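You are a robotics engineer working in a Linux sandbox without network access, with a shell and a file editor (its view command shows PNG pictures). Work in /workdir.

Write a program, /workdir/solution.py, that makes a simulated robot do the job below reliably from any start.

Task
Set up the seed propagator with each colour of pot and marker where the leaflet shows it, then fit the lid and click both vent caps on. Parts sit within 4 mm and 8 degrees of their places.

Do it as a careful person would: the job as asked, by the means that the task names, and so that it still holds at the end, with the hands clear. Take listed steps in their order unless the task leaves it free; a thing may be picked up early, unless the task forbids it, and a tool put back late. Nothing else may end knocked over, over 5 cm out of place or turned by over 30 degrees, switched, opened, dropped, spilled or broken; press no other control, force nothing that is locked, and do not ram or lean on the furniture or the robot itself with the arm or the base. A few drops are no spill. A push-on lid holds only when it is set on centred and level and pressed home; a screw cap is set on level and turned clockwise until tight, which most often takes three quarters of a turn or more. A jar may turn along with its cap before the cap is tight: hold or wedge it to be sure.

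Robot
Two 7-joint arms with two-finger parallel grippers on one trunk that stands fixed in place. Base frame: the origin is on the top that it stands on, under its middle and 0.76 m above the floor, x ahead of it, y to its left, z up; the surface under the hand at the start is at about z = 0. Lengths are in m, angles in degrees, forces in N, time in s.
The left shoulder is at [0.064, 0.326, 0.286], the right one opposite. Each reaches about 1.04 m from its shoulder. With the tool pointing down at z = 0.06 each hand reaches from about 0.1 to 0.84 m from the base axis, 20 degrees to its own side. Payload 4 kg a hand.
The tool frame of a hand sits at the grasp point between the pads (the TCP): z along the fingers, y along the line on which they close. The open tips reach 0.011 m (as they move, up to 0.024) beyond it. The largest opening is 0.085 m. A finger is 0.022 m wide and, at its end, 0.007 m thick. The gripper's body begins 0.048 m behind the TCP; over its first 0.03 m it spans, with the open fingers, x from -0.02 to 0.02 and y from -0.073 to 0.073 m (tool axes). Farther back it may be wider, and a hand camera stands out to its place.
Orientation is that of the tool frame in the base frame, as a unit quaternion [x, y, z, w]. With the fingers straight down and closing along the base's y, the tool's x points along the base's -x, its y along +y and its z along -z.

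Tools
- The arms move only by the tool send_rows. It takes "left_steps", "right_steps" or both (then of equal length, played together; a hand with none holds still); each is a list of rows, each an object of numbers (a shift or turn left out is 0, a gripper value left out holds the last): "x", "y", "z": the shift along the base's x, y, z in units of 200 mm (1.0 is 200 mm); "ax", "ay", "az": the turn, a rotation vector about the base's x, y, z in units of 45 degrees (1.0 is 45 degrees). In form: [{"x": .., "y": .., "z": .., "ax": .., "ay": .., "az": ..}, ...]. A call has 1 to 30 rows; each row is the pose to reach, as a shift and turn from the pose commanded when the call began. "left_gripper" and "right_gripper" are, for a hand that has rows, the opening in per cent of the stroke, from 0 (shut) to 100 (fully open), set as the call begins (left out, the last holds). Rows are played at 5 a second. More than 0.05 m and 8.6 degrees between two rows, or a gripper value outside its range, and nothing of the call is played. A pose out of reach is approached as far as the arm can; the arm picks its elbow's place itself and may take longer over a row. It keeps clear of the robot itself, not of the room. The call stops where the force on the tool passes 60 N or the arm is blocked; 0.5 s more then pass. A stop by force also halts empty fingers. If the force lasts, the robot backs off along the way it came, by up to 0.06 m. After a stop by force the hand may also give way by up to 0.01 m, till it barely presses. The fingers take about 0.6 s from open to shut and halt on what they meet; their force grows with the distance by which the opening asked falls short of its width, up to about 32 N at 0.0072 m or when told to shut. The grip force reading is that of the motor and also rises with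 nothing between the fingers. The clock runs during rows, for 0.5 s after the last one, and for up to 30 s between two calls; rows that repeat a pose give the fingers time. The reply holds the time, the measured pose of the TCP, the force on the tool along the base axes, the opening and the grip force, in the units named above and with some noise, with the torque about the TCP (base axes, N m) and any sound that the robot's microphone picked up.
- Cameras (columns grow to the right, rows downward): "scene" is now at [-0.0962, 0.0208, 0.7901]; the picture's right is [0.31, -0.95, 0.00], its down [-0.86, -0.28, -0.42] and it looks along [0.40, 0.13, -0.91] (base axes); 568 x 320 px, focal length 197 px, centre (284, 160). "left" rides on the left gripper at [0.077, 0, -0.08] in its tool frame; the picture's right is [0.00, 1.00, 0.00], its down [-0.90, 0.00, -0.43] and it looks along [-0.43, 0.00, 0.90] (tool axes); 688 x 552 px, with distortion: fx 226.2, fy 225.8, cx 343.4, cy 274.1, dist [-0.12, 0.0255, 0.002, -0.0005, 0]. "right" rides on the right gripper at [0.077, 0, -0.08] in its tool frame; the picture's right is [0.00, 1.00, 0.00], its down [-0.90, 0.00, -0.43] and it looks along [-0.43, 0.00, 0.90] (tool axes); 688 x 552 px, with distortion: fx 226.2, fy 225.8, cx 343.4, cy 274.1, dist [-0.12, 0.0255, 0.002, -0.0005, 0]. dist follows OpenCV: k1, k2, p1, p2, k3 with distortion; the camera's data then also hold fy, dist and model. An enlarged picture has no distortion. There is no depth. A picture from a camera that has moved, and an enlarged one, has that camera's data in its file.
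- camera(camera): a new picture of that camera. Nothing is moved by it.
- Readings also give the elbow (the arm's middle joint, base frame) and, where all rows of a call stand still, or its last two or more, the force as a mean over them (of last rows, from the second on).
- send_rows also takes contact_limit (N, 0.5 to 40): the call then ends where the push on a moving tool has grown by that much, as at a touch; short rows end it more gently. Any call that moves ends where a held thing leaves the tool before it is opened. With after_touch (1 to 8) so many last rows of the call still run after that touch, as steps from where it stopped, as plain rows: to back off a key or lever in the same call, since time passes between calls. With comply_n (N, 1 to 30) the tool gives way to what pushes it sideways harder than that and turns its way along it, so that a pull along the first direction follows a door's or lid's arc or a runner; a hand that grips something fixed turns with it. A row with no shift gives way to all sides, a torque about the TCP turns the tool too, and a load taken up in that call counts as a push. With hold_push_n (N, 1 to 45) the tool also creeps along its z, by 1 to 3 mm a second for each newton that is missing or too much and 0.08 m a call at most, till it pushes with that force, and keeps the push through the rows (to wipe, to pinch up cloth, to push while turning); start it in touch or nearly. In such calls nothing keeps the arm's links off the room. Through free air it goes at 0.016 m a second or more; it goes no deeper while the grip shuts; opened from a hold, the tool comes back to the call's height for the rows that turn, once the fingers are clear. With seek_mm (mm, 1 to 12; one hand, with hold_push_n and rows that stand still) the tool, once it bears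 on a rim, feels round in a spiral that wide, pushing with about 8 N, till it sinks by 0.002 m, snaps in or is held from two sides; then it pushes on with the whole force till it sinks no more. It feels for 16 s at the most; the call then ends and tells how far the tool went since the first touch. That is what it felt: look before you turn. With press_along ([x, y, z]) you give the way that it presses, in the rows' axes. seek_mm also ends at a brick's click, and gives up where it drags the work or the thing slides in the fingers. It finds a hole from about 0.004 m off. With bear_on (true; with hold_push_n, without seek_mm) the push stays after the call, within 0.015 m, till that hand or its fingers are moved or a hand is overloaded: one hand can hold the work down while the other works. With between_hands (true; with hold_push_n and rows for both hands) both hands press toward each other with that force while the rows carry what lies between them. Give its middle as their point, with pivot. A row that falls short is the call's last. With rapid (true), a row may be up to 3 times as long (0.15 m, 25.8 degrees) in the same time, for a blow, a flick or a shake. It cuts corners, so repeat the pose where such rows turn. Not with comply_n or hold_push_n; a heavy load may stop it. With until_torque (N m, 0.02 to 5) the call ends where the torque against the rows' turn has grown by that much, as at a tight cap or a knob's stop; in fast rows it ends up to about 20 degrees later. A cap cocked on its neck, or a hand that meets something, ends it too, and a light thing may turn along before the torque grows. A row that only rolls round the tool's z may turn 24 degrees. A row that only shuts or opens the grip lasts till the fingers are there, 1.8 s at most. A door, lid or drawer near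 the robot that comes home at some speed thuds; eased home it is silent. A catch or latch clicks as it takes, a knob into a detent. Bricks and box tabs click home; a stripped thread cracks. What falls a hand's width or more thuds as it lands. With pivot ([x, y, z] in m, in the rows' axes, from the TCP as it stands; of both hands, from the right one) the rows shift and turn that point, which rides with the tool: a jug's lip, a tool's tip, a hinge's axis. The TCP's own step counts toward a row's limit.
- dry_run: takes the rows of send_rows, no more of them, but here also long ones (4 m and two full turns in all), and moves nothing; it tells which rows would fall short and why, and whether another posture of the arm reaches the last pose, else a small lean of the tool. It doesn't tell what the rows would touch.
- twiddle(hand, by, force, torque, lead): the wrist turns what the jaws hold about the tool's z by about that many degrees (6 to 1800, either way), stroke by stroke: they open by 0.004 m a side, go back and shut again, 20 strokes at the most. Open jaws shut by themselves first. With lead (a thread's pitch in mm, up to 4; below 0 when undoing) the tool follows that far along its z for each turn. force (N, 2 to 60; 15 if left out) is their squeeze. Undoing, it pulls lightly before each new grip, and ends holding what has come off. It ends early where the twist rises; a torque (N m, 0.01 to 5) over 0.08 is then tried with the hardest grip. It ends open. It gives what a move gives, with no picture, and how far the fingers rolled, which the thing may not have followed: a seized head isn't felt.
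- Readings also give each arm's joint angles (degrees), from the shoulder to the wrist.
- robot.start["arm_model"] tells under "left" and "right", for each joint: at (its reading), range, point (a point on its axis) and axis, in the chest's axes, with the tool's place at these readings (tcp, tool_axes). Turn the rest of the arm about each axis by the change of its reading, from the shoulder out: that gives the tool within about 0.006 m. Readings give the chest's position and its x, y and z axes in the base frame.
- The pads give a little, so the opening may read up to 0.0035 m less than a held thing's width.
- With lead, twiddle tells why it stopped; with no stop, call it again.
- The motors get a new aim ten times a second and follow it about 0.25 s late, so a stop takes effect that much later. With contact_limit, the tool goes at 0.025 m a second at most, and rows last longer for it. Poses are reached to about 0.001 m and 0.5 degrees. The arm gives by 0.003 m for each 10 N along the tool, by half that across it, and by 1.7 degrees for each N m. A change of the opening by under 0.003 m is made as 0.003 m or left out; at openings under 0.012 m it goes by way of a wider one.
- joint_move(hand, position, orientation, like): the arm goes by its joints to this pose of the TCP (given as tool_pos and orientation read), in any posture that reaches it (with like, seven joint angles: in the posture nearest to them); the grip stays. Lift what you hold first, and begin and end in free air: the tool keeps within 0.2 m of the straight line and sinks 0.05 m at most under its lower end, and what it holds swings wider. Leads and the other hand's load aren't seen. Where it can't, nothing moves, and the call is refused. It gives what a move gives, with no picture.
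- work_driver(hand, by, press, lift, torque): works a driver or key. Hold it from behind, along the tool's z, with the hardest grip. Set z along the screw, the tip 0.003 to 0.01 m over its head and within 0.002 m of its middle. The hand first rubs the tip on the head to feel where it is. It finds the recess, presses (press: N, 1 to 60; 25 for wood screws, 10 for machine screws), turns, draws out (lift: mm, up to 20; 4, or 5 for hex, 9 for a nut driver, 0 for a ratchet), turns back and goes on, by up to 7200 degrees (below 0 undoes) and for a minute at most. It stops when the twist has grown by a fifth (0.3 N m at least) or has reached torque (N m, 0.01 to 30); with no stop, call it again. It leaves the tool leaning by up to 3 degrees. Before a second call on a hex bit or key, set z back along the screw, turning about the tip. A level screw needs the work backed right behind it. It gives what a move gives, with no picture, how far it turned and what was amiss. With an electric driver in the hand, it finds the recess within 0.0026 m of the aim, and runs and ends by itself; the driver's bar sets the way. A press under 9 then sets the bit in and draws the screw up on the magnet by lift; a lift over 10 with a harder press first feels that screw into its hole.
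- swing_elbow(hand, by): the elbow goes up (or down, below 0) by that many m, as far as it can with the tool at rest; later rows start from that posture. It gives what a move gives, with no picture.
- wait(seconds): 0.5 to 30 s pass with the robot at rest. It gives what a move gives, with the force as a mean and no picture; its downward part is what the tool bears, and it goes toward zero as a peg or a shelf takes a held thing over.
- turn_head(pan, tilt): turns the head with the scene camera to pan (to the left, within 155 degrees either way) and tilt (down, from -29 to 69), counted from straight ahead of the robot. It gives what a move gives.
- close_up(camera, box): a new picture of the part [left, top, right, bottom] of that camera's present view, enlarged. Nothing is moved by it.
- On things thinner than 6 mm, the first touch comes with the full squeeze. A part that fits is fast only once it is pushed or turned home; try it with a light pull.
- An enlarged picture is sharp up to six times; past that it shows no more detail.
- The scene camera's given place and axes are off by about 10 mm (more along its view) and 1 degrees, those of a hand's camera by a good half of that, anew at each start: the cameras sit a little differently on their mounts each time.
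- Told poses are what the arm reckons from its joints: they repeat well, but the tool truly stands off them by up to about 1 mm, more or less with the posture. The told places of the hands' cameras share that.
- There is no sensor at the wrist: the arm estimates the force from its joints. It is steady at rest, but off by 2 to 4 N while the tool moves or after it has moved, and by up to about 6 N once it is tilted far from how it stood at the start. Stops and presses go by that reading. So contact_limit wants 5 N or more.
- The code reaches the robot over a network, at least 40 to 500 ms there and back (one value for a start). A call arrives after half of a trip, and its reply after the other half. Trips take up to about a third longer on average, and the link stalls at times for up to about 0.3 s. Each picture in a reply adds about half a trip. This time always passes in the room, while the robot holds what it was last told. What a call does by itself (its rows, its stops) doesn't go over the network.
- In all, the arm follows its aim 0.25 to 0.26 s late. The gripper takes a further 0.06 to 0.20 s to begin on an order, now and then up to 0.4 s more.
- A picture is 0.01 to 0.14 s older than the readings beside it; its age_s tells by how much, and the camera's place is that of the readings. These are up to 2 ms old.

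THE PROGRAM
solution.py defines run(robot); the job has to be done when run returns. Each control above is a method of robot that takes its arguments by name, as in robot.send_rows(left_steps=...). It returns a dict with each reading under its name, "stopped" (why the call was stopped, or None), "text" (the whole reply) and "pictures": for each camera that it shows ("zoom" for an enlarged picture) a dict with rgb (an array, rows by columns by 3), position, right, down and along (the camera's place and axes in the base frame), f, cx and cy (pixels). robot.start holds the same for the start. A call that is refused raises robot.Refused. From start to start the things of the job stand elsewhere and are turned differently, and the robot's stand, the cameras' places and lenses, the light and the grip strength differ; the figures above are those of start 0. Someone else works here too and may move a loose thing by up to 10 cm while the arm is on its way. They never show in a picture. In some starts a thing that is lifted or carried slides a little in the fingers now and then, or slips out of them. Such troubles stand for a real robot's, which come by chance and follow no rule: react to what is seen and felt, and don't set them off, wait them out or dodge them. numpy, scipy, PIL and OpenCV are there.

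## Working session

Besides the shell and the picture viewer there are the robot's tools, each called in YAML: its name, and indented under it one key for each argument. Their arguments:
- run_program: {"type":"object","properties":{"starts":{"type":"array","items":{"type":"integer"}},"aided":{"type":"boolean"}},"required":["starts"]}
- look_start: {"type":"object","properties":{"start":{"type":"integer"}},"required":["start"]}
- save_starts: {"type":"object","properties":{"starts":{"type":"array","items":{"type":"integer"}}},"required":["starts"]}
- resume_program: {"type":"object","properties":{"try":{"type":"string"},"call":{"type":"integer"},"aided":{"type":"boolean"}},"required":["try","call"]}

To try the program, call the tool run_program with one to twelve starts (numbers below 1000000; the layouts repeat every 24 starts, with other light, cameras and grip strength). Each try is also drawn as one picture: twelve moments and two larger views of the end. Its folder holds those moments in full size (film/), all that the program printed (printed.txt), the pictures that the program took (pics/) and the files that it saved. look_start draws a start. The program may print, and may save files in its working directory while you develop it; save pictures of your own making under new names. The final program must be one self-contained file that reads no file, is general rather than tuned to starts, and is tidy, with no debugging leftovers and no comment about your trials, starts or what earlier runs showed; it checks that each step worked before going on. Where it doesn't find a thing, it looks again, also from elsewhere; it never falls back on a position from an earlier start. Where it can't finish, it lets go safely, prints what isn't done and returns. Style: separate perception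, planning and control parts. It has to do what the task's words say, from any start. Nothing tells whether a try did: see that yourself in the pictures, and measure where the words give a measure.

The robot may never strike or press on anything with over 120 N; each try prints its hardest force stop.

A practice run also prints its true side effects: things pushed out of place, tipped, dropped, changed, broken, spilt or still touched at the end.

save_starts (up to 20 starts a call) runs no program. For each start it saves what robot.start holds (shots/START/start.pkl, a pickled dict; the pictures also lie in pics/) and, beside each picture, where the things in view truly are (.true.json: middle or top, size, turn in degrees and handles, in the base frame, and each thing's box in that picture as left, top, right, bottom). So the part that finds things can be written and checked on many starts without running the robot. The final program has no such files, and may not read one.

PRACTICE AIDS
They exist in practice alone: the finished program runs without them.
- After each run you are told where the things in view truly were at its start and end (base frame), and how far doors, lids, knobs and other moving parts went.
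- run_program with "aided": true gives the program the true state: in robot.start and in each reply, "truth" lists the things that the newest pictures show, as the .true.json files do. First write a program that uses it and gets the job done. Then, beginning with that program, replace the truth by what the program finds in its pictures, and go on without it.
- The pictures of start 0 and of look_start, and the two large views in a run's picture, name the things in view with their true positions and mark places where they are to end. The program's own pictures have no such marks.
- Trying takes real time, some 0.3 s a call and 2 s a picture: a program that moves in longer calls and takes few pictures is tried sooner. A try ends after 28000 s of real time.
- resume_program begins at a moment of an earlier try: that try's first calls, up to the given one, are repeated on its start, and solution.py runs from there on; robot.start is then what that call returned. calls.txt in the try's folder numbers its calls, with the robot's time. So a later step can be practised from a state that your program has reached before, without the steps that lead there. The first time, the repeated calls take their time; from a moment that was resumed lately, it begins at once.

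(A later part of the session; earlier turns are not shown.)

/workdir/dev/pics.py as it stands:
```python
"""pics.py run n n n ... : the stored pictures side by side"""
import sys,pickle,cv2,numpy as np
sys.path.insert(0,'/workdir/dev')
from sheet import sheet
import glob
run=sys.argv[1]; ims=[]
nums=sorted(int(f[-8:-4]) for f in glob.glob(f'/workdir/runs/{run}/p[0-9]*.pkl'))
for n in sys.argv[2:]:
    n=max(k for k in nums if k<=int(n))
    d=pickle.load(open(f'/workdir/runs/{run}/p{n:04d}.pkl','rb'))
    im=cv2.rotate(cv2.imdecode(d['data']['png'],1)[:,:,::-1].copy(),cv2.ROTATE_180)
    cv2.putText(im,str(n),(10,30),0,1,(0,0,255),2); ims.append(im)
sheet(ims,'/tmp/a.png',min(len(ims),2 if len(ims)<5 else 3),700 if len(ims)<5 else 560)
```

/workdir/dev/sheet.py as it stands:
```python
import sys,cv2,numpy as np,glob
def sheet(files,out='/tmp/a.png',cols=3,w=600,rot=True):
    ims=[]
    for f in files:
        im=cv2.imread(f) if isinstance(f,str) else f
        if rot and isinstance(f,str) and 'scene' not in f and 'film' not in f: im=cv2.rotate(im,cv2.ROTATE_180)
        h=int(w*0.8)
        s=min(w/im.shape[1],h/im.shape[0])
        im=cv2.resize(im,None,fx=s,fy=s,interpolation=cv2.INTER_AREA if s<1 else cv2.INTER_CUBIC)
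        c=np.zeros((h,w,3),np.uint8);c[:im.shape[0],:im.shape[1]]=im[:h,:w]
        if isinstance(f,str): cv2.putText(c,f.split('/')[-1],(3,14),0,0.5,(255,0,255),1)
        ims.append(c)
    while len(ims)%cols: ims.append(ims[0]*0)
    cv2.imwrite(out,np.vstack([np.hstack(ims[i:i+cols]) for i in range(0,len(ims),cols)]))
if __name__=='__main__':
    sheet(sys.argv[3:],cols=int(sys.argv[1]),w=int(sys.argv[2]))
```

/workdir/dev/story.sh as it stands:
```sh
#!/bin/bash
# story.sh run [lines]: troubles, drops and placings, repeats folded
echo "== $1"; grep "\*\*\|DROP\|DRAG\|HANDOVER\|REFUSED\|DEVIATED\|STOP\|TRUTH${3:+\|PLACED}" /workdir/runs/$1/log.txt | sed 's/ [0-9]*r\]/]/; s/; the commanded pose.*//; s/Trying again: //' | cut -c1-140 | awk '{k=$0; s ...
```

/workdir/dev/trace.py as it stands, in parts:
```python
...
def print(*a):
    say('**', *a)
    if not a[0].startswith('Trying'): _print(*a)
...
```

View /tmp/a.png

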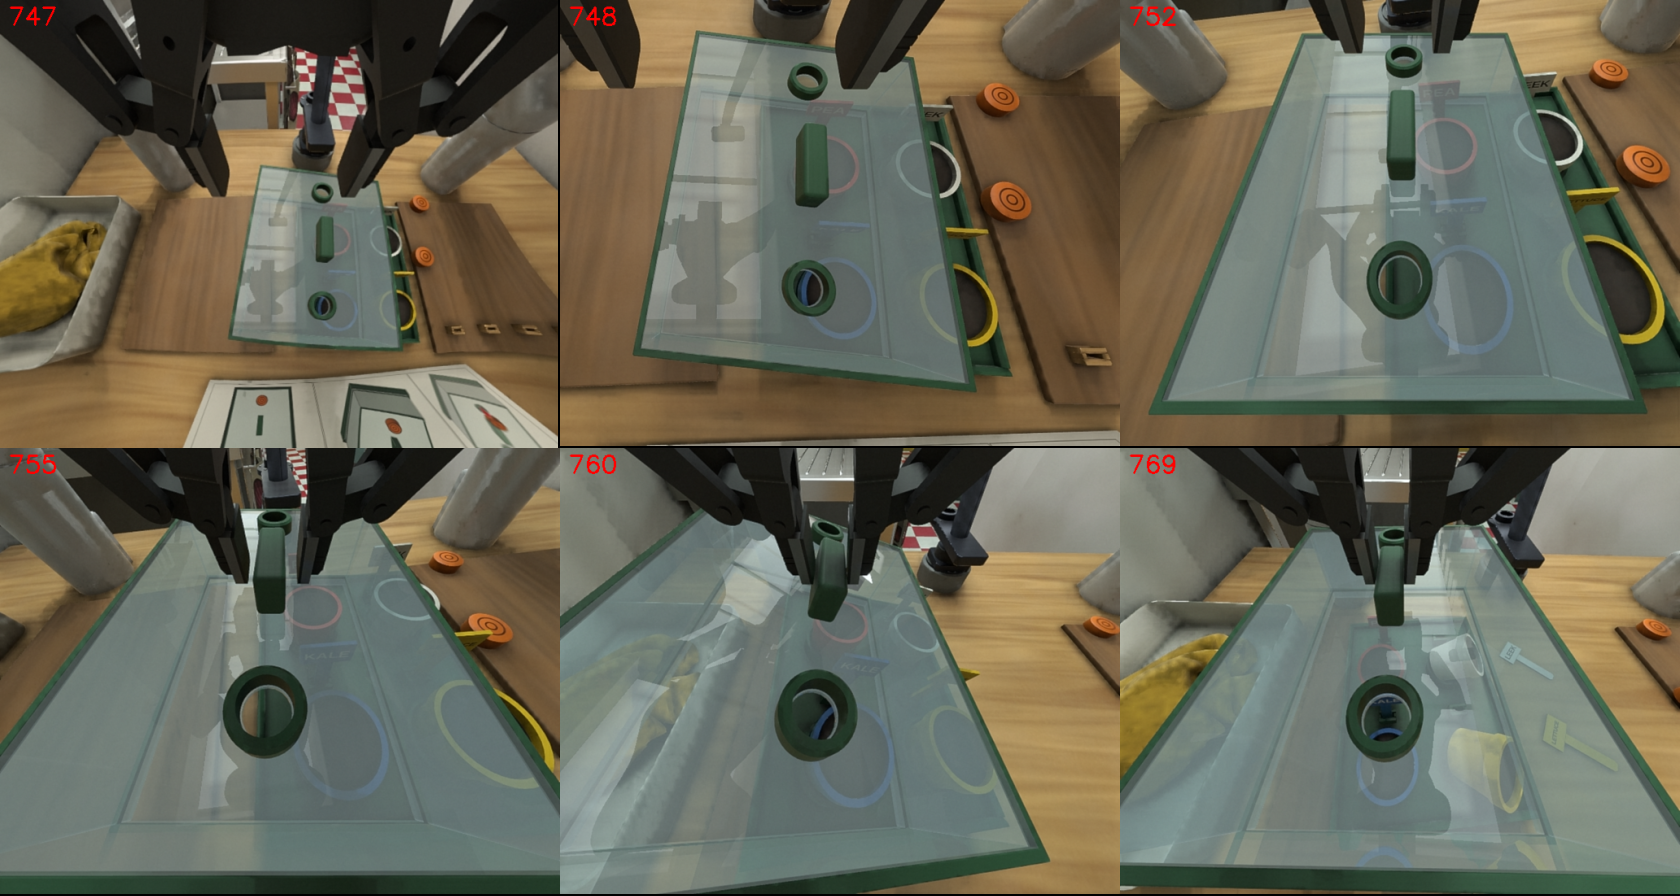

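```bash
cd /workdir; dev/story.sh 021_start172 90 p | grep -v "TRUTH moved.*marker.*\] [0-9]$" | cut -c1-130
```

```text
== 021_start172
[81 190s]   DROP yellow pot [274.7 288.9 148. ] 0.79
[83 193s] ** the yellow pot has slipped from the fingers.
[110 249s] PLACED yellow pot 0.9 mm 0.0 deg
[123 280s]   DROP blue pot [460.5 322.6 133.5] 0.26
[125 284s] ** the blue pot has slipped from the fingers.
[133 297s] DRAG blue pot [549.5 311.2  26.5] tilt 83 ('left', array([-14. ,  24.2]), 45, 28)
[142 341s]   TRUTH moved blue pot [0.553, 0.31, 0.026] -> [0.55, 0.313, 0.026] 83
[161 385s] HANDOVER blue pot from left to w56 l0 cost 22
[198 476s] PLACED blue pot 0.8 mm 0.0 deg
[221 520s] PLACED white pot 0.5 mm 0.0 deg
[244 563s] PLACED red pot 0.8 mm 0.0 deg
[254 583s]   DROP yellow marker [399.  233.7 130.6] 0.00
[256 586s] ** the yellow marker has slipped from the fingers.
[264 600s] DRAG yellow marker [439.3 283.2   8.9] tilt 96 ('left', array([35. , 60.6]), 15, 56)
[300 714s] ** the yellow marker is not where it was.
[304 721s] DRAG yellow marker [440.8 284.4  15. ] tilt 83 ('left', array([35. , 60.6]), 15, 45)
[310 758s] ** the yellow marker is not where it was.
[314 764s] DRAG yellow marker [442.2 284.   -0.4] tilt 86 ('left', array([35. , 60.6]), 15, 90)
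[324 815s]   TRUTH moved yellow marker [0.442, 0.284, 0.01] -> [0.45, 0.283, 0.008] 99
[331 828s] ** there is no way to get hold of the yellow marker for its place.
[341 854s] DRAG yellow marker [448.9 282.9  -1.7] tilt 90 ('left', array([41.6, 24. ]), 15, 86)
[347 885s] ** the yellow marker is not where it was.
[352 894s] DRAG yellow marker [449.  282.7  -0.8] tilt 90 ('left', array([41.6, 24. ]), 15, 94)
[357 921s] ** the yellow marker is not where it was.
      x2
[370 949s] DRAG yellow marker [448.6 282.7   6.6] tilt 100 ('left', array([35. , 60.6]), 15, 95)
[394 1023s] ** the yellow marker has moved.
[394 1023s] ** Putting off the yellow marker.
[405 1048s] ** the fingers met something on the way to the blue marker.
[421 1080s] ** the blue marker is not where it was.
[429 1094s] ** the fingers met something on the way to the blue marker.
      x3
[496 1226s] ** the blue marker is not where it was.
[504 1241s] ** the fingers met something on the way to the blue marker.
[521 1280s] ** the blue marker is not where it was.
[521 1280s] ** Putting off the blue marker.
[545 1322s] PLACED white marker 1.8 mm 2.0 deg
[549 1330s] ** the red marker is not where it was.
[557 1346s] ** the fingers met something on the way to the red marker.
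      x3
[656 1574s] ** the red marker is not where it was.
      x2
[682 1637s] ** the fingers met something on the way to the red marker.
      x2
[723 1718s] ** Putting off the red marker.
[733 1737s] ** the yellow marker has moved.
[743 1761s] ** the yellow marker is not where it was.
      x2
[763 1802s]   TRUTH moved yellow marker [0.453, 0.284, 0.007] -> [0.453, 0.285, 0.021] 66
[764 1804s]   TRUTH moved yellow marker [0.453, 0.285, 0.021] -> [0.448, 0.286, 0.006] 86
[765 1805s] ** the fingers do not close on the yellow marker.
[770 1814s] ** the yellow marker is not where it was.
      x2
[787 1863s] DRAG yellow marker [447.5 285.6   0.7] tilt 86 ('left', array([ 24. , -41.6]), 15, 73)
[791 1888s] ** the yellow marker is not where it was.
      x2
[795 1896s] ** Putting off the yellow marker.
[808 1927s]   DROP blue marker [313.1 332.3 134.5] 0.50
[810 1930s] ** the blue marker has slipped from the fingers.
[826 1958s] HANDOVER blue marker from left to w38 l0 cost 21
[856 2016s] PLACED blue marker 1.0 mm 0.4 deg
[891 2080s] PLACED red marker 1.2 mm 0.1 deg
[911 2125s]   TRUTH moved yellow marker [0.448, 0.287, 0.006] -> [0.456, 0.289, 0.002] 90
[913 2128s] ** the fingers do not close on the yellow marker.
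[917 2134s] ** the yellow marker is not where it was.
[929 2158s] ** the fingers do not close on the yellow marker.
[941 2178s]   TRUTH moved yellow marker [0.455, 0.29, 0.002] -> [0.46, 0.289, 0.002] 90
[942 2180s] ** the fingers do not close on the yellow marker.
[954 2199s] HANDOVER yellow marker from left to w38 l-15 cost 60
[957 2206s]   STOP joint_move stopped (left hand): the held thing left the tool
[957 2206s] ** the yellow marker has slipped from the fingers.
[975 2244s] HANDOVER yellow marker from right to w38 l0 cost 57
[1013 2320s] PLACED yellow marker 2.2 mm 0.3 deg
[1038 2371s]   DROP lid [ 237.2 -231.4  184.8] 0.07
[1040 2375s] ** the lid has slipped from the fingers.
[1047 2400s] ** TIME LIMIT
```

```bash
cd /workdir; dev/story.sh 021_start178 70 p | grep -v "TRUTH moved.*marker.*\] [0-9]$" | cut -c1-130
```

```text
== 021_start178
[84 187s]   DROP yellow pot [241.2 421.4 116.8] 0.00
[86 190s] ** the yellow pot has slipped from the fingers.
[101 221s] HANDOVER yellow pot from left to w56 l0 cost 22
[132 278s] PLACED yellow pot 0.8 mm 0.0 deg
[158 328s] PLACED blue pot 0.9 mm 0.0 deg
[172 358s]   DROP white pot [259.4  37.1 129.6] 1.77
[174 361s] ** the white pot has slipped from the fingers.
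[200 413s] PLACED white pot 0.7 mm 0.0 deg
[222 451s] PLACED red pot 0.6 mm 0.0 deg
[233 472s]   DROP yellow marker [352.9  79.  203.4] 0.75
[235 474s] ** the yellow marker has slipped from the fingers.
[244 492s] ** the yellow marker is not where it was.
      x2
[286 579s] PLACED yellow pot 1.7 mm 0.0 deg
[299 603s] ** the yellow marker is not where it was.
[307 618s] ** the fingers met something on the way to the yellow marker.
[317 640s] ** the yellow marker is not where it was.
[331 672s] ** the fingers met something on the way to the yellow marker.
[340 691s] ** the yellow marker is not where it was.
[340 691s] ** Putting off the yellow marker.
[353 719s]   DROP blue marker [380.7 333.5 130.8] 0.31
[355 722s] ** the blue marker has slipped from the fingers.
[371 748s] HANDOVER blue marker from left to w38 l-15 cost 41
[406 822s] PLACED blue marker 1.4 mm 0.3 deg
[428 858s] PLACED white marker 1.1 mm 0.0 deg
[453 900s] PLACED red marker 1.4 mm 0.3 deg
[477 943s] PLACED yellow pot 0.6 mm 0.0 deg
[481 954s] ** the yellow marker is not where it was.
[486 964s] DRAG yellow marker [335.8  73.7  15.8] tilt 75 ('right', array([-35. ,  60.6]), 15, 15)
[490 993s] ** the yellow marker is not where it was.
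[503 1019s] ** the yellow marker has moved.
[508 1030s] ** the yellow marker is not where it was.
      x5
[559 1132s] ** Putting off the yellow marker.
[567 1144s] ** the yellow marker is not where it was.
[579 1163s] ** the yellow marker cannot be made out in the hand.
      x7
[585 1163s] ** Putting off the yellow marker.
[591 1184s] ** Stopped: not all parts could be fitted.
[595 1192s] ** Not done: yellow marker, lid, vent cap 1, vent cap 2.
```

```bash
cd /workdir; awk '/^\[39[4-9] |^\[4[0-5][0-9] /' runs/021_start172/log.txt | cut -c1-170 | head -50; python3 dev/pics.py 021_start172 400 406 412 420 428 430
```

```text
[394 1023s 1443r] ** Trying again: the yellow marker has moved.
[394 1023s 1443r] ** Putting off the yellow marker.
[394 1023s 1443r] take blue marker to base [330.5 -48.3  17.2]
[394 1023s 1443r]   grasp left w38 gap 7.0 cost 15
[401 1038s 1453r]   locate blue marker True q1.00 t0.52 n112 err [-1.4 -0.4 -0.5] tilt 0.0/0 yaw 89.6/-90.0
[405 1048s 1459r] ** Trying again: the fingers met something on the way to the blue marker.
[405 1048s 1459r] scan [398.6 357.6   0. ] [ 0.  0. -1.] ['blue marker']
[411 1052s 1472r]   spot blue marker MISS zooms 3
[411 1052s 1472r] scan [398.6 357.6   0. ] [ 0.4  0.  -0.9] ['blue marker']
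[416 1066s 1481r]   spot blue marker err [ 1.4 -1.4 -2.8] tilt 0.0/0 yaw 89.9/-90.0 zooms 1
[416 1066s 1482r] take blue marker to base [330.5 -48.3  17.2]
[416 1066s 1482r]   grasp left w38 gap 7.0 cost 35
[421 1080s 1491r]   locate blue marker True q0.78 t0.65 n110 err [-3.3 -1.1 -5.3] tilt 0.0/0 yaw 89.7/-90.0
[421 1080s 1491r] ** Trying again: the blue marker is not where it was.
[421 1080s 1491r] take blue marker to base [330.5 -48.3  17.2]
[421 1080s 1492r]   grasp left w38 gap 7.0 cost 31
[425 1085s 1495r]   locate blue marker True q0.80 t0.65 n110 err [-3.1 -1.2 -5.6] tilt 0.0/0 yaw 89.7/-90.0
[429 1094s 1501r] ** Trying again: the fingers met something on the way to the blue marker.
[429 1094s 1501r] scan [397.2 357.4   0. ] [ 0.  0. -1.] ['blue marker']
[437 1098s 1518r]   spot blue marker MISS zooms 5
[437 1098s 1518r] scan [397.2 357.4   0. ] [ 0.4  0.  -0.9] ['blue marker']
[442 1110s 1528r]   spot blue marker MISS zooms 2
[442 1110s 1528r] scan [397.2 357.4   0. ] [-0.2  0.4 -0.9] ['blue marker']
[445 1120s 1535r] scan [397.2 357.4   0. ] [-0.2 -0.4 -0.9] ['blue marker']
[448 1127s 1541r] scan [300. 330.   0.] [ 0.4  0.  -0.9] ['blue marker']
[452 1132s 1547r]   spot blue marker err [ 1.4  0.3 -3. ] tilt 0.0/0 yaw 89.6/-90.0 zooms 1
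[452 1132s 1547r] take blue marker to base [330.5 -48.3  17.2]
[452 1132s 1548r]   grasp left w38 gap 7.0 cost 34
[457 1146s 1556r]   locate blue marker True q0.83 t0.37 n112 err [-2.2 -0.3 -3.4] tilt 0.0/0 yaw 89.7/-90.0
```

View /tmp/a.png

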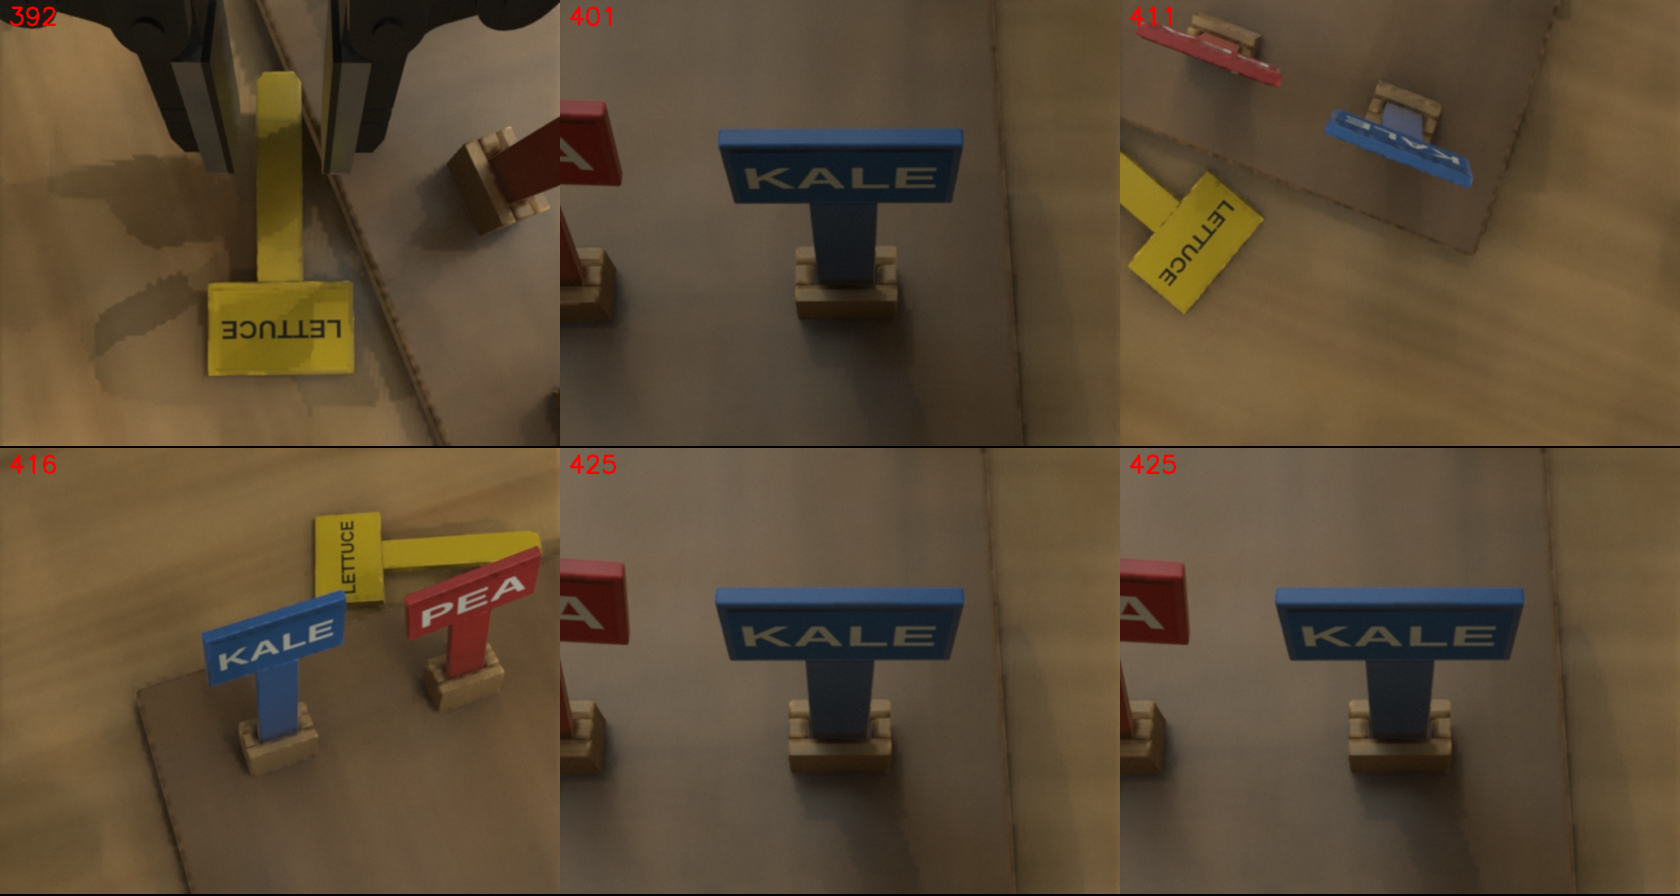

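```bash
cd /workdir; sed -n '400,408p;425,431p' runs/021_start172/calls.txt | cut -c1-420; grep -c "met something" runs/016_*/log.txt runs/021_*/log.txt runs/015_*/log.txt | tr '\n' ' '; grep "calibrate" runs/021_start172/log.txt
```

```text
400 1038.5 s send_rows
401 1038.9 s close_up
402 1040.5 s send_rows
403 1044.5 s send_rows
404 1045.8 s send_rows
405 1047.5 s send_rows
406 1049.0 s joint_move
407 1052.0 s joint_move
408 1052.4 s camera
425 1085.7 s close_up
426 1087.3 s send_rows
427 1091.2 s send_rows
428 1092.6 s send_rows
429 1094.4 s send_rows
430 1095.7 s joint_move
431 1098.1 s joint_move
runs/016_start151/log.txt:1 runs/016_start152/log.txt:0 runs/016_start153/log.txt:0 runs/016_start155/log.txt:0 runs/016_start158/log.txt:0 runs/016_start160/log.txt:0 runs/016_start162/log.txt:0 runs/016_start163/log.txt:0 runs/016_start164/log.txt:0 runs/016_start165/log.txt:0 runs/016_start166/log.txt:0 runs/016_start167/log.txt:0 runs/021_start168/log.txt:2 runs/021_start169/log.txt:0 runs/021_start170/log.txt:0 runs/021_start171/log.txt:8 runs/021_start172/log.txt:10 runs/021_start173/log.txt:7 runs/021_start174/log.txt:0 runs/021_start175/log.txt:0 runs/021_start176/log.txt:0 runs/021_start178/log.txt:2 runs/021_start180/log.txt:0 runs/021_start181/log.txt:0 runs/015_start122/log.txt:0 runs/015_start123/log.txt:0 runs/015_start126/log.txt:0 runs/015_start130/log.txt:0 runs/015_start132/log.txt:0 runs/015_start134/log.txt:0 runs/015_start137/log.txt:5 runs/015_start140/log.txt:0 [20 43s 52r] calibrate left True [-3.8  1.  10.   0.2 -0.4  0. ] err [-0.2 -0.1  0.3] tilt 0.0/0 yaw -88.2/-88.0
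[34 77s 92r] calibrate right True [ 0.4  3.9  4.1  0.4 -0.2 -0.2] err [ 0.7  1.3 -0.1] tilt 0.0/0 yaw -87.9/-88.0
```

```bash
cd /workdir; cp solution.py /tmp/solution_x6.py; cat > solution.py <<'EOF'
import numpy as np
def run(robot):
    def show(r,tag):
        print(tag,r['left_tool_pos'],r['left_orientation'],r['left_ft_force'],r['left_moment'],r['left_joint angles'],r['left_elbow'],r['left_grip_width'],r.get('stopped'))
    show(robot.start,'start')
    r=robot.send_rows(left_steps=[dict(z=-.075/.2*k/4) for k in (1,2,3,4,4)],contact_limit=8); show(r,'down'); print(r['text'])
    r=robot.wait(seconds=1); show(r,'wait')
    robot.camera(camera='scene'); robot.camera(camera='right'); robot.camera(camera='left')
    r=robot.send_rows(left_steps=[dict(z=.02/.2*k/2) for k in (1,2,2,2)]); show(r,'up')
EOF
```

```text
(no output)
```

resume_program:
  try: "021_start172"
  call: 402
  aided: true

```text
start 172: the program ran to its end; ended at 1050 s after 6 calls; force stops 0; side effects: none; picture: runs/022_start172/film.png
truly, at the start (base frame, m): propagator base middle [0.304, -0.005, 0.017], turned -88.0 degrees; yellow seed pot middle [0.246, 0.441, 0.027], turned -106.0 degrees; lettuce plant marker middle [0.4, 0.234, 0.05], turned -90.0 degrees; blue seed pot middle [0.487, 0.346, 0.027], turned 149.0 degrees; kale plant marker middle [0.4, 0.358, 0.05], turned -90.0 degrees; white seed pot middle [0.164, 0.338, 0.037], turned -69.0 degrees; leek plant marker middle [0.4, 0.172, 0.05], turned -90.0 degrees; red seed pot middle [0.344, 0.305, 0.037], turned 121.0 degrees; pea plant marker middle [0.4, 0.296, 0.05], turned -90.0 degrees; propagator lid middle [0.231, -0.251, 0.074], turned -177.0 degrees; vent cap middle [0.31, 0.196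, 0.018], turned -54.0 degrees; vent cap middle [0.215, 0.173, 0.018], turned -90.0 degrees; marigold drawer middle [0.603, 0.241, 0.376], slid to 0.0 (shut 0.0, open 0.1); cosmos drawer middle [0.603, 0.384, 0.376], slid to 0.0 (shut 0.0, open 0.1); sorrel drawer middle [0.603, -0.045, 0.376], slid to 0.0 (shut 0.0, open 0.1); fennel drawer middle [0.603, 0.098, 0.376], slid to 0.0 (shut 0.0, open 0.1)
truly, at the end (base frame, m): propagator base middle [0.304, -0.005, 0.017], turned -88.0 degrees; yellow seed pot middle [0.377, 0.042, 0.043], turned 164.0 degrees; lettuce plant marker middle [0.452, 0.284, 0.007], turned -20.0 degrees; blue seed pot middle [0.381, -0.046, 0.043], turned -36.0 degrees; kale plant marker middle [0.4, 0.358, 0.05], turned -90.0 degrees; white seed pot middle [0.268, 0.037, 0.043], turned -23.0 degrees; leek plant marker middle [0.4, 0.172, 0.05], turned -90.0 degrees; red seed pot middle [0.272, -0.051, 0.043], turned 62.0 degrees; pea plant marker middle [0.397, 0.299, 0.05], turned -90.0 degrees; propagator lid middle [0.231, -0.251, 0.074], turned -177.0 degrees; vent cap middle [0.31, 0.196, 0.018], turned -54.0 degrees; vent cap middle [0.215, 0.173, 0.018], turned -90.0 degrees; seed pot board middle [0.285, 0.265, 0.012], turned -90.0 degrees; lid board middle [0.285, -0.285, 0.005], turned -90.0 degrees; cosmos drawer middle [0.603, 0.384, 0.376], slid to 0.0 (shut 0.0, open 0.1); yellow t-shirt middle [0.312, -0.565, 0.035], its own corners (two of the hem, then the upper outer ends) [[0.296, -0.611, 0.006], [0.3, -0.546, 0.005], [0.297, -0.479, 0.005], [0.351, -0.626, 0.005]], the middle of its top edge [0.314, -0.517, 0.036], 20% lying open
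truly, parts that move: marigold drawer slides from 0 (shut) to 100 (open) mm: 0 at the start, 0 to 0 on the way, 0 at the end; cosmos drawer slides from 0 (shut) to 100 (open) mm: 0 at the start, 0 to 0 on the way, 0 at the end; sorrel drawer slides from 0 (shut) to 100 (open) mm: 0 at the start, 0 to 0 on the way, 0 at the end; fennel drawer slides from 0 (shut) to 100 (open) mm: 0 at the start, 0 to 0 on the way, 0 at the end
start [0.398, 0.3576, 0.1673] [1.0, -0.001, -0.001, 0.003] [-0.1, 0.2, 1.2] [-0.09, -0.02, 0.01] [-6.1, 15.2, -1.0, 117.9, -0.2, 47.0, 5.4] [0.1691, 0.3471, 0.6921] 0.052 None
down [0.3992, 0.3579, 0.1021] [1.0, 0.0, -0.001, 0.004] [0.4, 0.5, 1.6] [-0.02, 0.06, 0.03] [-6.1, 23.2, -0.9, 122.9, -0.2, 34.0, 5.5] [0.2241, 0.353, 0.673] 0.052 stopped in row 4 (left hand): the force on the tool changed by as much as was asked; the commanded pose now lies on the row's line, as far along as the tool got
clock: 1044.5
left_tool_pos: [0.3992, 0.3579, 0.1021]
left_orientation: [1.0, 0.0, -0.001, 0.004]
left_ft_force: [0.4, 0.5, 1.6]
left_moment: [-0.02, 0.06, 0.03]
left_grip_width: 0.052
left_finger_force: 0.1
left_joint angles: [-6.1, 23.2, -0.9, 122.9, -0.2, 34.0, 5.5]
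left_elbow: [0.2241, 0.353, 0.673]
right_tool_pos: [0.36, -0.3299, 0.3001]
right_orientation: [-0.657, 0.754, -0.001, 0.0]
right_ft_force: [1.1, -0.2, 1.4]
right_moment: [0.0, 0.27, -0.05]
right_grip_width: 0.0648
right_finger_force: 0.0
right_joint angles: [4.0, 0.0, 4.1, 108.0, 0.2, 72.0, -97.8]
right_elbow: [0.0608, -0.335, 0.7071]
left joints allow a turn about the tool's z of: [240.0, -250.0]
chest position: [-0.0002, -0.0001, 0.2856]
chest axes: [[1.0, 0.0, 0.0], [0.0, 1.0, 0.0], [0.0, 0.0, 1.0]]
stopped in row 4 (left hand): the force on the tool changed by as much as was asked; the commanded pose now lies on the row's line, as far along as the tool got
wait [0.399, 0.3578, 0.1021] [1.0, -0.001, -0.001, 0.003] [0.2, 0.5, 1.1] [-0.03, 0.08, 0.02] [-6.0, 23.2, -0.9, 122.9, -0.2, 34.0, 5.4] [0.2241, 0.353, 0.673] 0.052 None
up [0.3986, 0.3577, 0.1226] [1.0, -0.001, -0.001, 0.003] [-0.1, -0.2, 0.7] [0.06, -0.06, -0.07] [-6.0, 20.5, -0.9, 121.6, -0.2, 38.0, 5.4] [0.206, 0.3511, 0.68] 0.052 None
```

```bash
cd /workdir; cp /tmp/solution_x6.py solution.py; ls runs/022_start172/pics | tail -12; python3 dev/sheet.py 2 800 $(ls runs/022_start172/pics/*.png | tail -3) $(ls runs/022_start172/film/*.png | tail -1)
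```

```text
461_scene.json
461_scene.png
462_right.json
462_right.png
463_left.json
463_left.png
```

View /tmp/a.png

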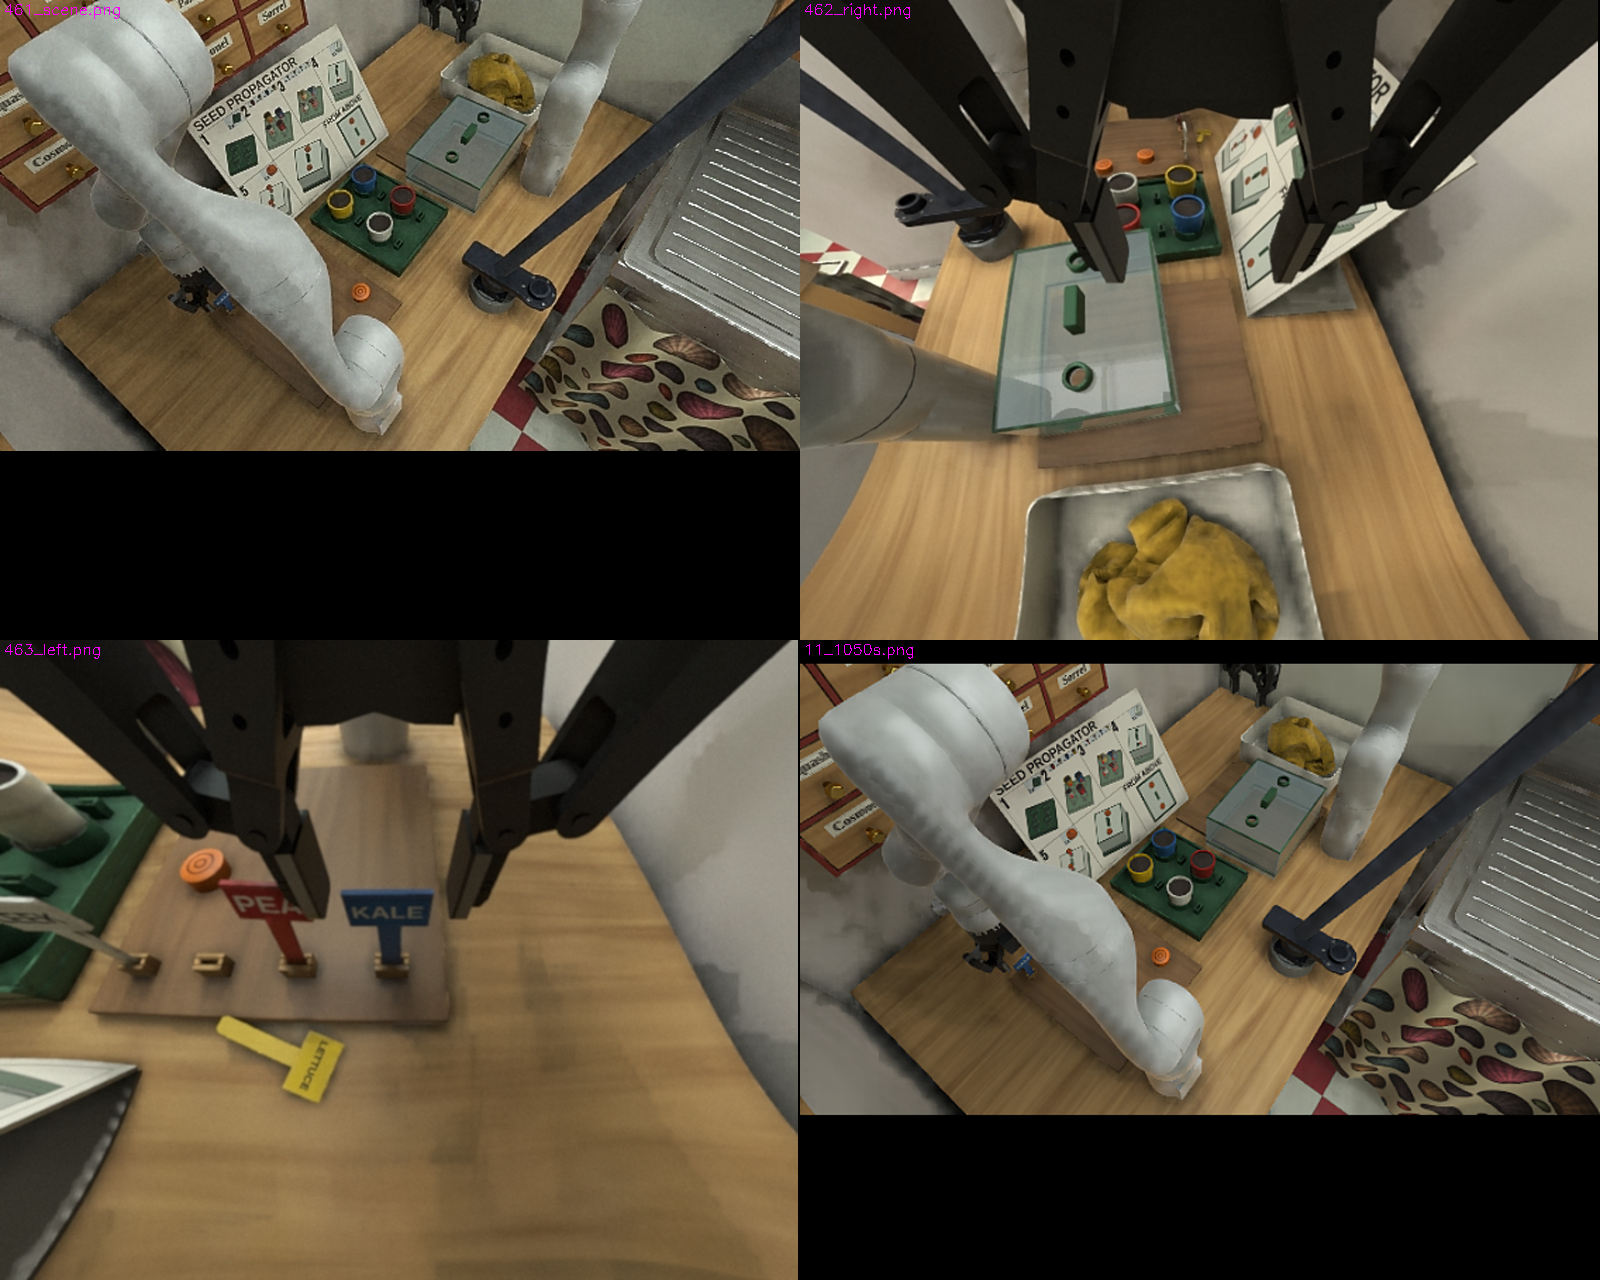

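```bash
cd /workdir; for s in 173 174 181; do dev/story.sh 021_start$s 110 | grep -v "TRUTH moved.*marker.*\] [0-9]$" | grep -v "has slipped from\|HANDOVER" | cut -c1-120 | awk '{k=$0; sub(/^\[[^]]*\]/,"",k); if(k!=p && k!=q)print; q=p; p=k}' | head -48; done
```

```text
== 021_start173
[93 188s] ** the leaflet cannot be read.
[132 272s]   DROP yellow pot [377.1  50.1 208.4] 0.36
[143 290s] DRAG yellow pot [438.8 -61.1  24.5] tilt 84 ('right', array([-24.2, -14. ]), 15, 14)
[152 332s]   TRUTH moved yellow pot [0.44, -0.06, 0.025] -> [0.433, -0.067, 0.026] 83
[153 333s]   TRUTH moved yellow pot [0.433, -0.067, 0.026] -> [0.437, -0.067, 0.025] 84
[157 339s] ** there is no way to get hold of the yellow pot for its place.
[165 362s] DRAG yellow pot [437.3 -68.3  24.5] tilt 85 ('left', array([-28.,   0.]), 15, 29)
[186 438s] DRAG yellow pot [437.6 -69.5  24.1] tilt 85 ('left', array([-28.,   0.]), 15, 35)
[207 509s] DRAG yellow pot [437.3 -70.4  23.8] tilt 85 ('right', array([-28.,   0.]), 15, 39)
[215 550s]   TRUTH moved yellow pot [0.437, -0.069, 0.025] -> [0.433, -0.069, 0.026] 83
[336 776s]   DROP red pot [290.9 122.1 116.4] 0.77
[352 816s] ** the fingers met something on the way to the red pot.
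      x7
[433 980s] ** Putting off the red pot.
[462 1034s] ** the blue marker is not where it was.
[508 1112s]   DROP blue marker [286.3  14.2 188.4] 0.47
[562 1203s] DRAG blue marker [307.4  47.9  42.4] tilt 77 ('left', array([ 0., 12.]), 15, 24)
[569 1224s]   TRUTH moved blue pot [0.345, 0.068, 0.043] -> [0.348, 0.072, 0.043] 1
[569 1224s]   TRUTH moved blue marker [0.305, 0.056, 0.031] -> [0.308, 0.06, 0.03] 77
[598 1280s] ** the blue marker is not where it was.
[647 1367s] DRAG blue marker [309.5  58.6  34.5] tilt 72 None
[647 1367s] ** there is no way to get hold of the blue marker for its place.
[658 1386s] DRAG blue marker [305.3  49.4  27.4] tilt 99 ('left', array([-12.,   0.]), 15, 44)
[662 1403s] ** the blue marker is not where it was.
      x2
[934 1933s] DRAG blue marker [308.5  60.4  28.3] tilt 74 None
[934 1933s] ** there is no way to get hold of the blue marker for its place.
[1013 2091s] DRAG blue marker [309.4  59.7  24.8] tilt 76 None
[1013 2091s] ** Putting off the blue marker.
[1049 2169s]   DROP red marker [400.5 396.3 130.2] 0.00
[1106 2275s]   TRUTH moved blue marker [0.308, 0.06, 0.03] -> [0.312, 0.059, 0.032] 80
[1107 2277s]   TRUTH moved blue marker [0.312, 0.059, 0.032] -> [0.314, 0.058, 0.028] 80
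[1162 2366s] DRAG blue marker [314.7  58.   26.9] tilt 79 ('right', array([-6. , 10.4]), 15, 31)
[1170 2390s]   TRUTH moved blue marker [0.314, 0.059, 0.028] -> [0.311, 0.074, 0.018] 90
[1179 2398s] ** there is no way to get hold of the blue marker for its place.
[1180 2406s] ** TIME LIMIT
== 021_start174
[92 210s]   DROP yellow pot [266.7 338.2 124.8] 0.24
[202 427s]   DROP red pot [317.3  20.2 122.6] 0.36
[244 511s]   DROP yellow marker [402.8 133.6 130.3] 0.00
[351 692s]   DROP red marker [ 264.5 -118.3  132.9] 1.89
[533 1055s] DRAG red marker [ 291.  -115.9   37.5] tilt 76 ('left', array([24.2, 14. ]), 15, 33)
[538 1078s] ** the red marker is not where it was.
[600 1179s] DRAG red marker [ 70.7 277.4 151.2] tilt 17 None
[600 1179s] ** there is no way to get hold of the red marker for its place.
[896 1765s] DRAG red marker [ 289.9 -115.4   21.2] tilt 76 ('left', array([24.2, 14. ]), 15, 44)
[904 1791s]   TRUTH moved red marker [0.287, -0.113, 0.031] -> [0.306, -0.101, 0.035] 90
[905 1793s]   TRUTH moved red marker [0.306, -0.101, 0.035] -> [0.307, -0.104, 0.018] 90
[910 1800s] ** there is no way to get hold of the red marker for its place.
[1153 2260s]   DROP lid [ 296.9 -381.1  178. ] 0.00
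[1219 2392s]   DROP vent cap 1 [127.9 -55.6 103.8] 0.20
[1224 2402s] ** TIME LIMIT
== 021_start181
[113 218s]   DROP blue pot [154.4  52.4 153.7] 0.67
[224 403s]   DROP red pot [328.   43.2 119.8] 0.73
[284 509s]   DROP yellow marker [400.9 233.9 141.1] 0.38
[357 621s]   DROP white marker [329.7  95.6 129.8] 0.42
[461 782s]   STOP send_rows stopped in row 4 (right hand): the held thing left the tool
[556 930s]   DROP vent cap 2 [219.9  -9.7 174.1] 2.69
[575 956s] ** the lid is not where it was.
[584 975s] ** the vent cap 2 cannot be made out in the hand.
      x6
[599 997s] ** Putting off the vent cap 2.
[625 1036s] ** the lid is not where it was.
      x3
[896 1717s] ** not found: lid.
[1007 1984s] ** the lid is not where it was.
      x2
[1153 2375s] ** not found: lid.
[1162 2401s] ** TIME LIMIT
```

```bash
cd /workdir; awk -F'[[ ]' '$2>=556 && $2<=660' runs/021_start181/log.txt | cut -c1-150 | head -60; python3 dev/pics.py 021_start181 565 575 584 612 625 640
```

```text
[556 930s 1335r]   DROP vent cap 2 [219.9  -9.7 174.1] 2.69
[558 933s 1337r] ** Trying again: the vent cap 2 has slipped from the fingers.
[558 933s 1337r] scan [219.7  -9.9   0. ] [ 0.  0. -1.] ['vent cap 2']
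[562 939s 1345r]   spot vent cap 2 err [-0.6  0.  -0.4] tilt 0.0/0 zooms 1
[562 939s 1348r] take vent cap 2 to lid [219.3 -10.  117.3]
[562 939s 1351r]   grasp left w38 gap 7.0 cost 87
[566 946s 1357r]   locate vent cap 2 True q0.98 t0.94 n257 err [-0.7  0.2  0.4] tilt 0.0/0
[569 951s 1361r]   locate vent cap 2 True q0.99 t0.84 n257 err [-0.7  0.   0.4] tilt 0.0/0
[570 952s 1363r]   seize left lean 0 tool tilt 0 open 38.0 N 28.6
[574 956s 1369r]   held q0.97 t0.87 n229 fits 1 change [ 0.3  0.4  0.5  0.1  0.  -0. ] err [ 0.1 -0.3  0.7] tilt 0.1/0
[575 956s 1371r]   locate lid False q0.31 t0.22 n152 err [32.6  9.1  0.2] tilt 145.4/0 yaw -88.7/90.0
[575 956s 1371r] ** Trying again: the lid is not where it was.
[577 962s 1379r] scan [294.3  -9.8   0. ] [ 0.  0. -1.] ['lid']
[580 966s 1393r]   spot lid err [-0.5 -0.9 -0.5] tilt 0.0/0 yaw 90.0/90.0 zooms 1
[584 975s 1404r]   held FAILED 0.4007421150278293 err [ 0.2 -1.3 -7.4] tilt 0.1/1
[584 975s 1404r] ** Trying again: the vent cap 2 cannot be made out in the hand.
[587 979s 1409r]   held FAILED 0.4191176470588235 err [-0.5 -1.8 -7.4] tilt 0.1/1
[587 979s 1409r] ** Trying again: the vent cap 2 cannot be made out in the hand.
[590 984s 1416r]   held FAILED 0.41029900332225905 err [-0.5 -0.6 -7. ] tilt 0.0/1
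[590 984s 1416r] ** Trying again: the vent cap 2 cannot be made out in the hand.
[593 989s 1423r]   held FAILED 0.4154411764705882 err [-0.5 -0.6 -7.3] tilt 0.3/1
[593 989s 1423r] ** Trying again: the vent cap 2 cannot be made out in the hand.
[596 993s 1430r]   held FAILED 0.48608534322820035 err [-0.2 -1.7 -6.9] tilt 0.2/1
[596 993s 1430r] ** Trying again: the vent cap 2 cannot be made out in the hand.
[599 997s 1436r]   held FAILED 0.4312210200927357 err [ 0.6 -1.6 -7.3] tilt 0.2/1
[599 997s 1436r] ** Trying again: the vent cap 2 cannot be made out in the hand.
[599 997s 1436r] ** Putting off the vent cap 2.
[605 1009s 1449r] scan [ 279.9 -240.1    0. ] [ 0.  0. -1.] ['vent cap 2']
[609 1013s 1454r]   spot vent cap 2 err [-0.9  0.1  1. ] tilt 0.0/0 zooms 1
[609 1013s 1456r] take vent cap 2 to lid [369.5  -9.8 117.9]
[609 1013s 1457r]   grasp right w38 gap 7.0 cost 64
[615 1024s 1465r]   locate vent cap 2 True q0.96 t0.88 n258 err [ 0.  -1.3  0.4] tilt 0.0/0
[618 1028s 1468r]   locate vent cap 2 True q0.97 t0.66 n259 err [ 0.1 -0.8  0.3] tilt 0.0/0
[619 1030s 1469r]   seize right lean 15 tool tilt 15 open 36.7 N 28.6
[624 1036s 1478r]   held q0.89 t0.34 n236 fits 2 change [-0.4  1.9 -0.1  0.3 -0.2 -0.1] err [-0.7 -1.3  0.2] tilt 0.1/0
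[625 1036s 1482r]   locate lid False q0.26 t0.04 n174 err [-2.   1.9  0.2] tilt 83.6/0 yaw 77.5/90.0
[625 1036s 1482r] ** Trying again: the lid is not where it was.
[627 1043s 1488r] scan [294.5  -9.9   0. ] [ 0.  0. -1.] ['lid']
[629 1046s 1497r] scan [294.5  -9.9   0. ] [ 0.4  0.  -0.9] ['lid']
[631 1052s 1504r] scan [294.5  -9.9   0. ] [-0.2  0.4 -0.9] ['lid']
[633 1058s 1511r] scan [294.5  -9.9   0. ] [-0.2 -0.4 -0.9] ['lid']
[636 1066s 1520r] scan [300. 330.   0.] [ 0.4  0.  -0.9] ['lid']
[640 1070s 1537r]   spot lid err [-1.4 -0.  -1.2] tilt 0.2/0 yaw 89.8/90.0 zooms 1
[645 1084s 1550r]   held q0.96 t0.66 n226 fits 1 change [ 0.9 -0.3  0.  -0.2  0.1  0. ] err [-0.1 -0.8  0.3] tilt 0.1/0
[646 1084s 1553r]   locate lid False q0.35 t0.25 n127 err [ -1.3 -16.9  -5.2] tilt 93.6/0 yaw 101.5/90.0
[646 1084s 1553r] ** Trying again: the lid is not where it was.
[648 1091s 1560r] scan [293.6  -9.    0. ] [ 0.  0. -1.] ['lid']
[651 1096s 1569r] scan [293.6  -9.    0. ] [ 0.4  0.  -0.9] ['lid']
[655 1112s 1587r] scan [293.6  -9.    0. ] [-0.2  0.4 -0.9] ['lid']
[657 1119s 1595r] scan [293.6  -9.    0. ] [-0.2 -0.4 -0.9] ['lid']
[659 1124s 1601r] scan [300. 330.   0.] [ 0.4  0.  -0.9] ['lid']
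```

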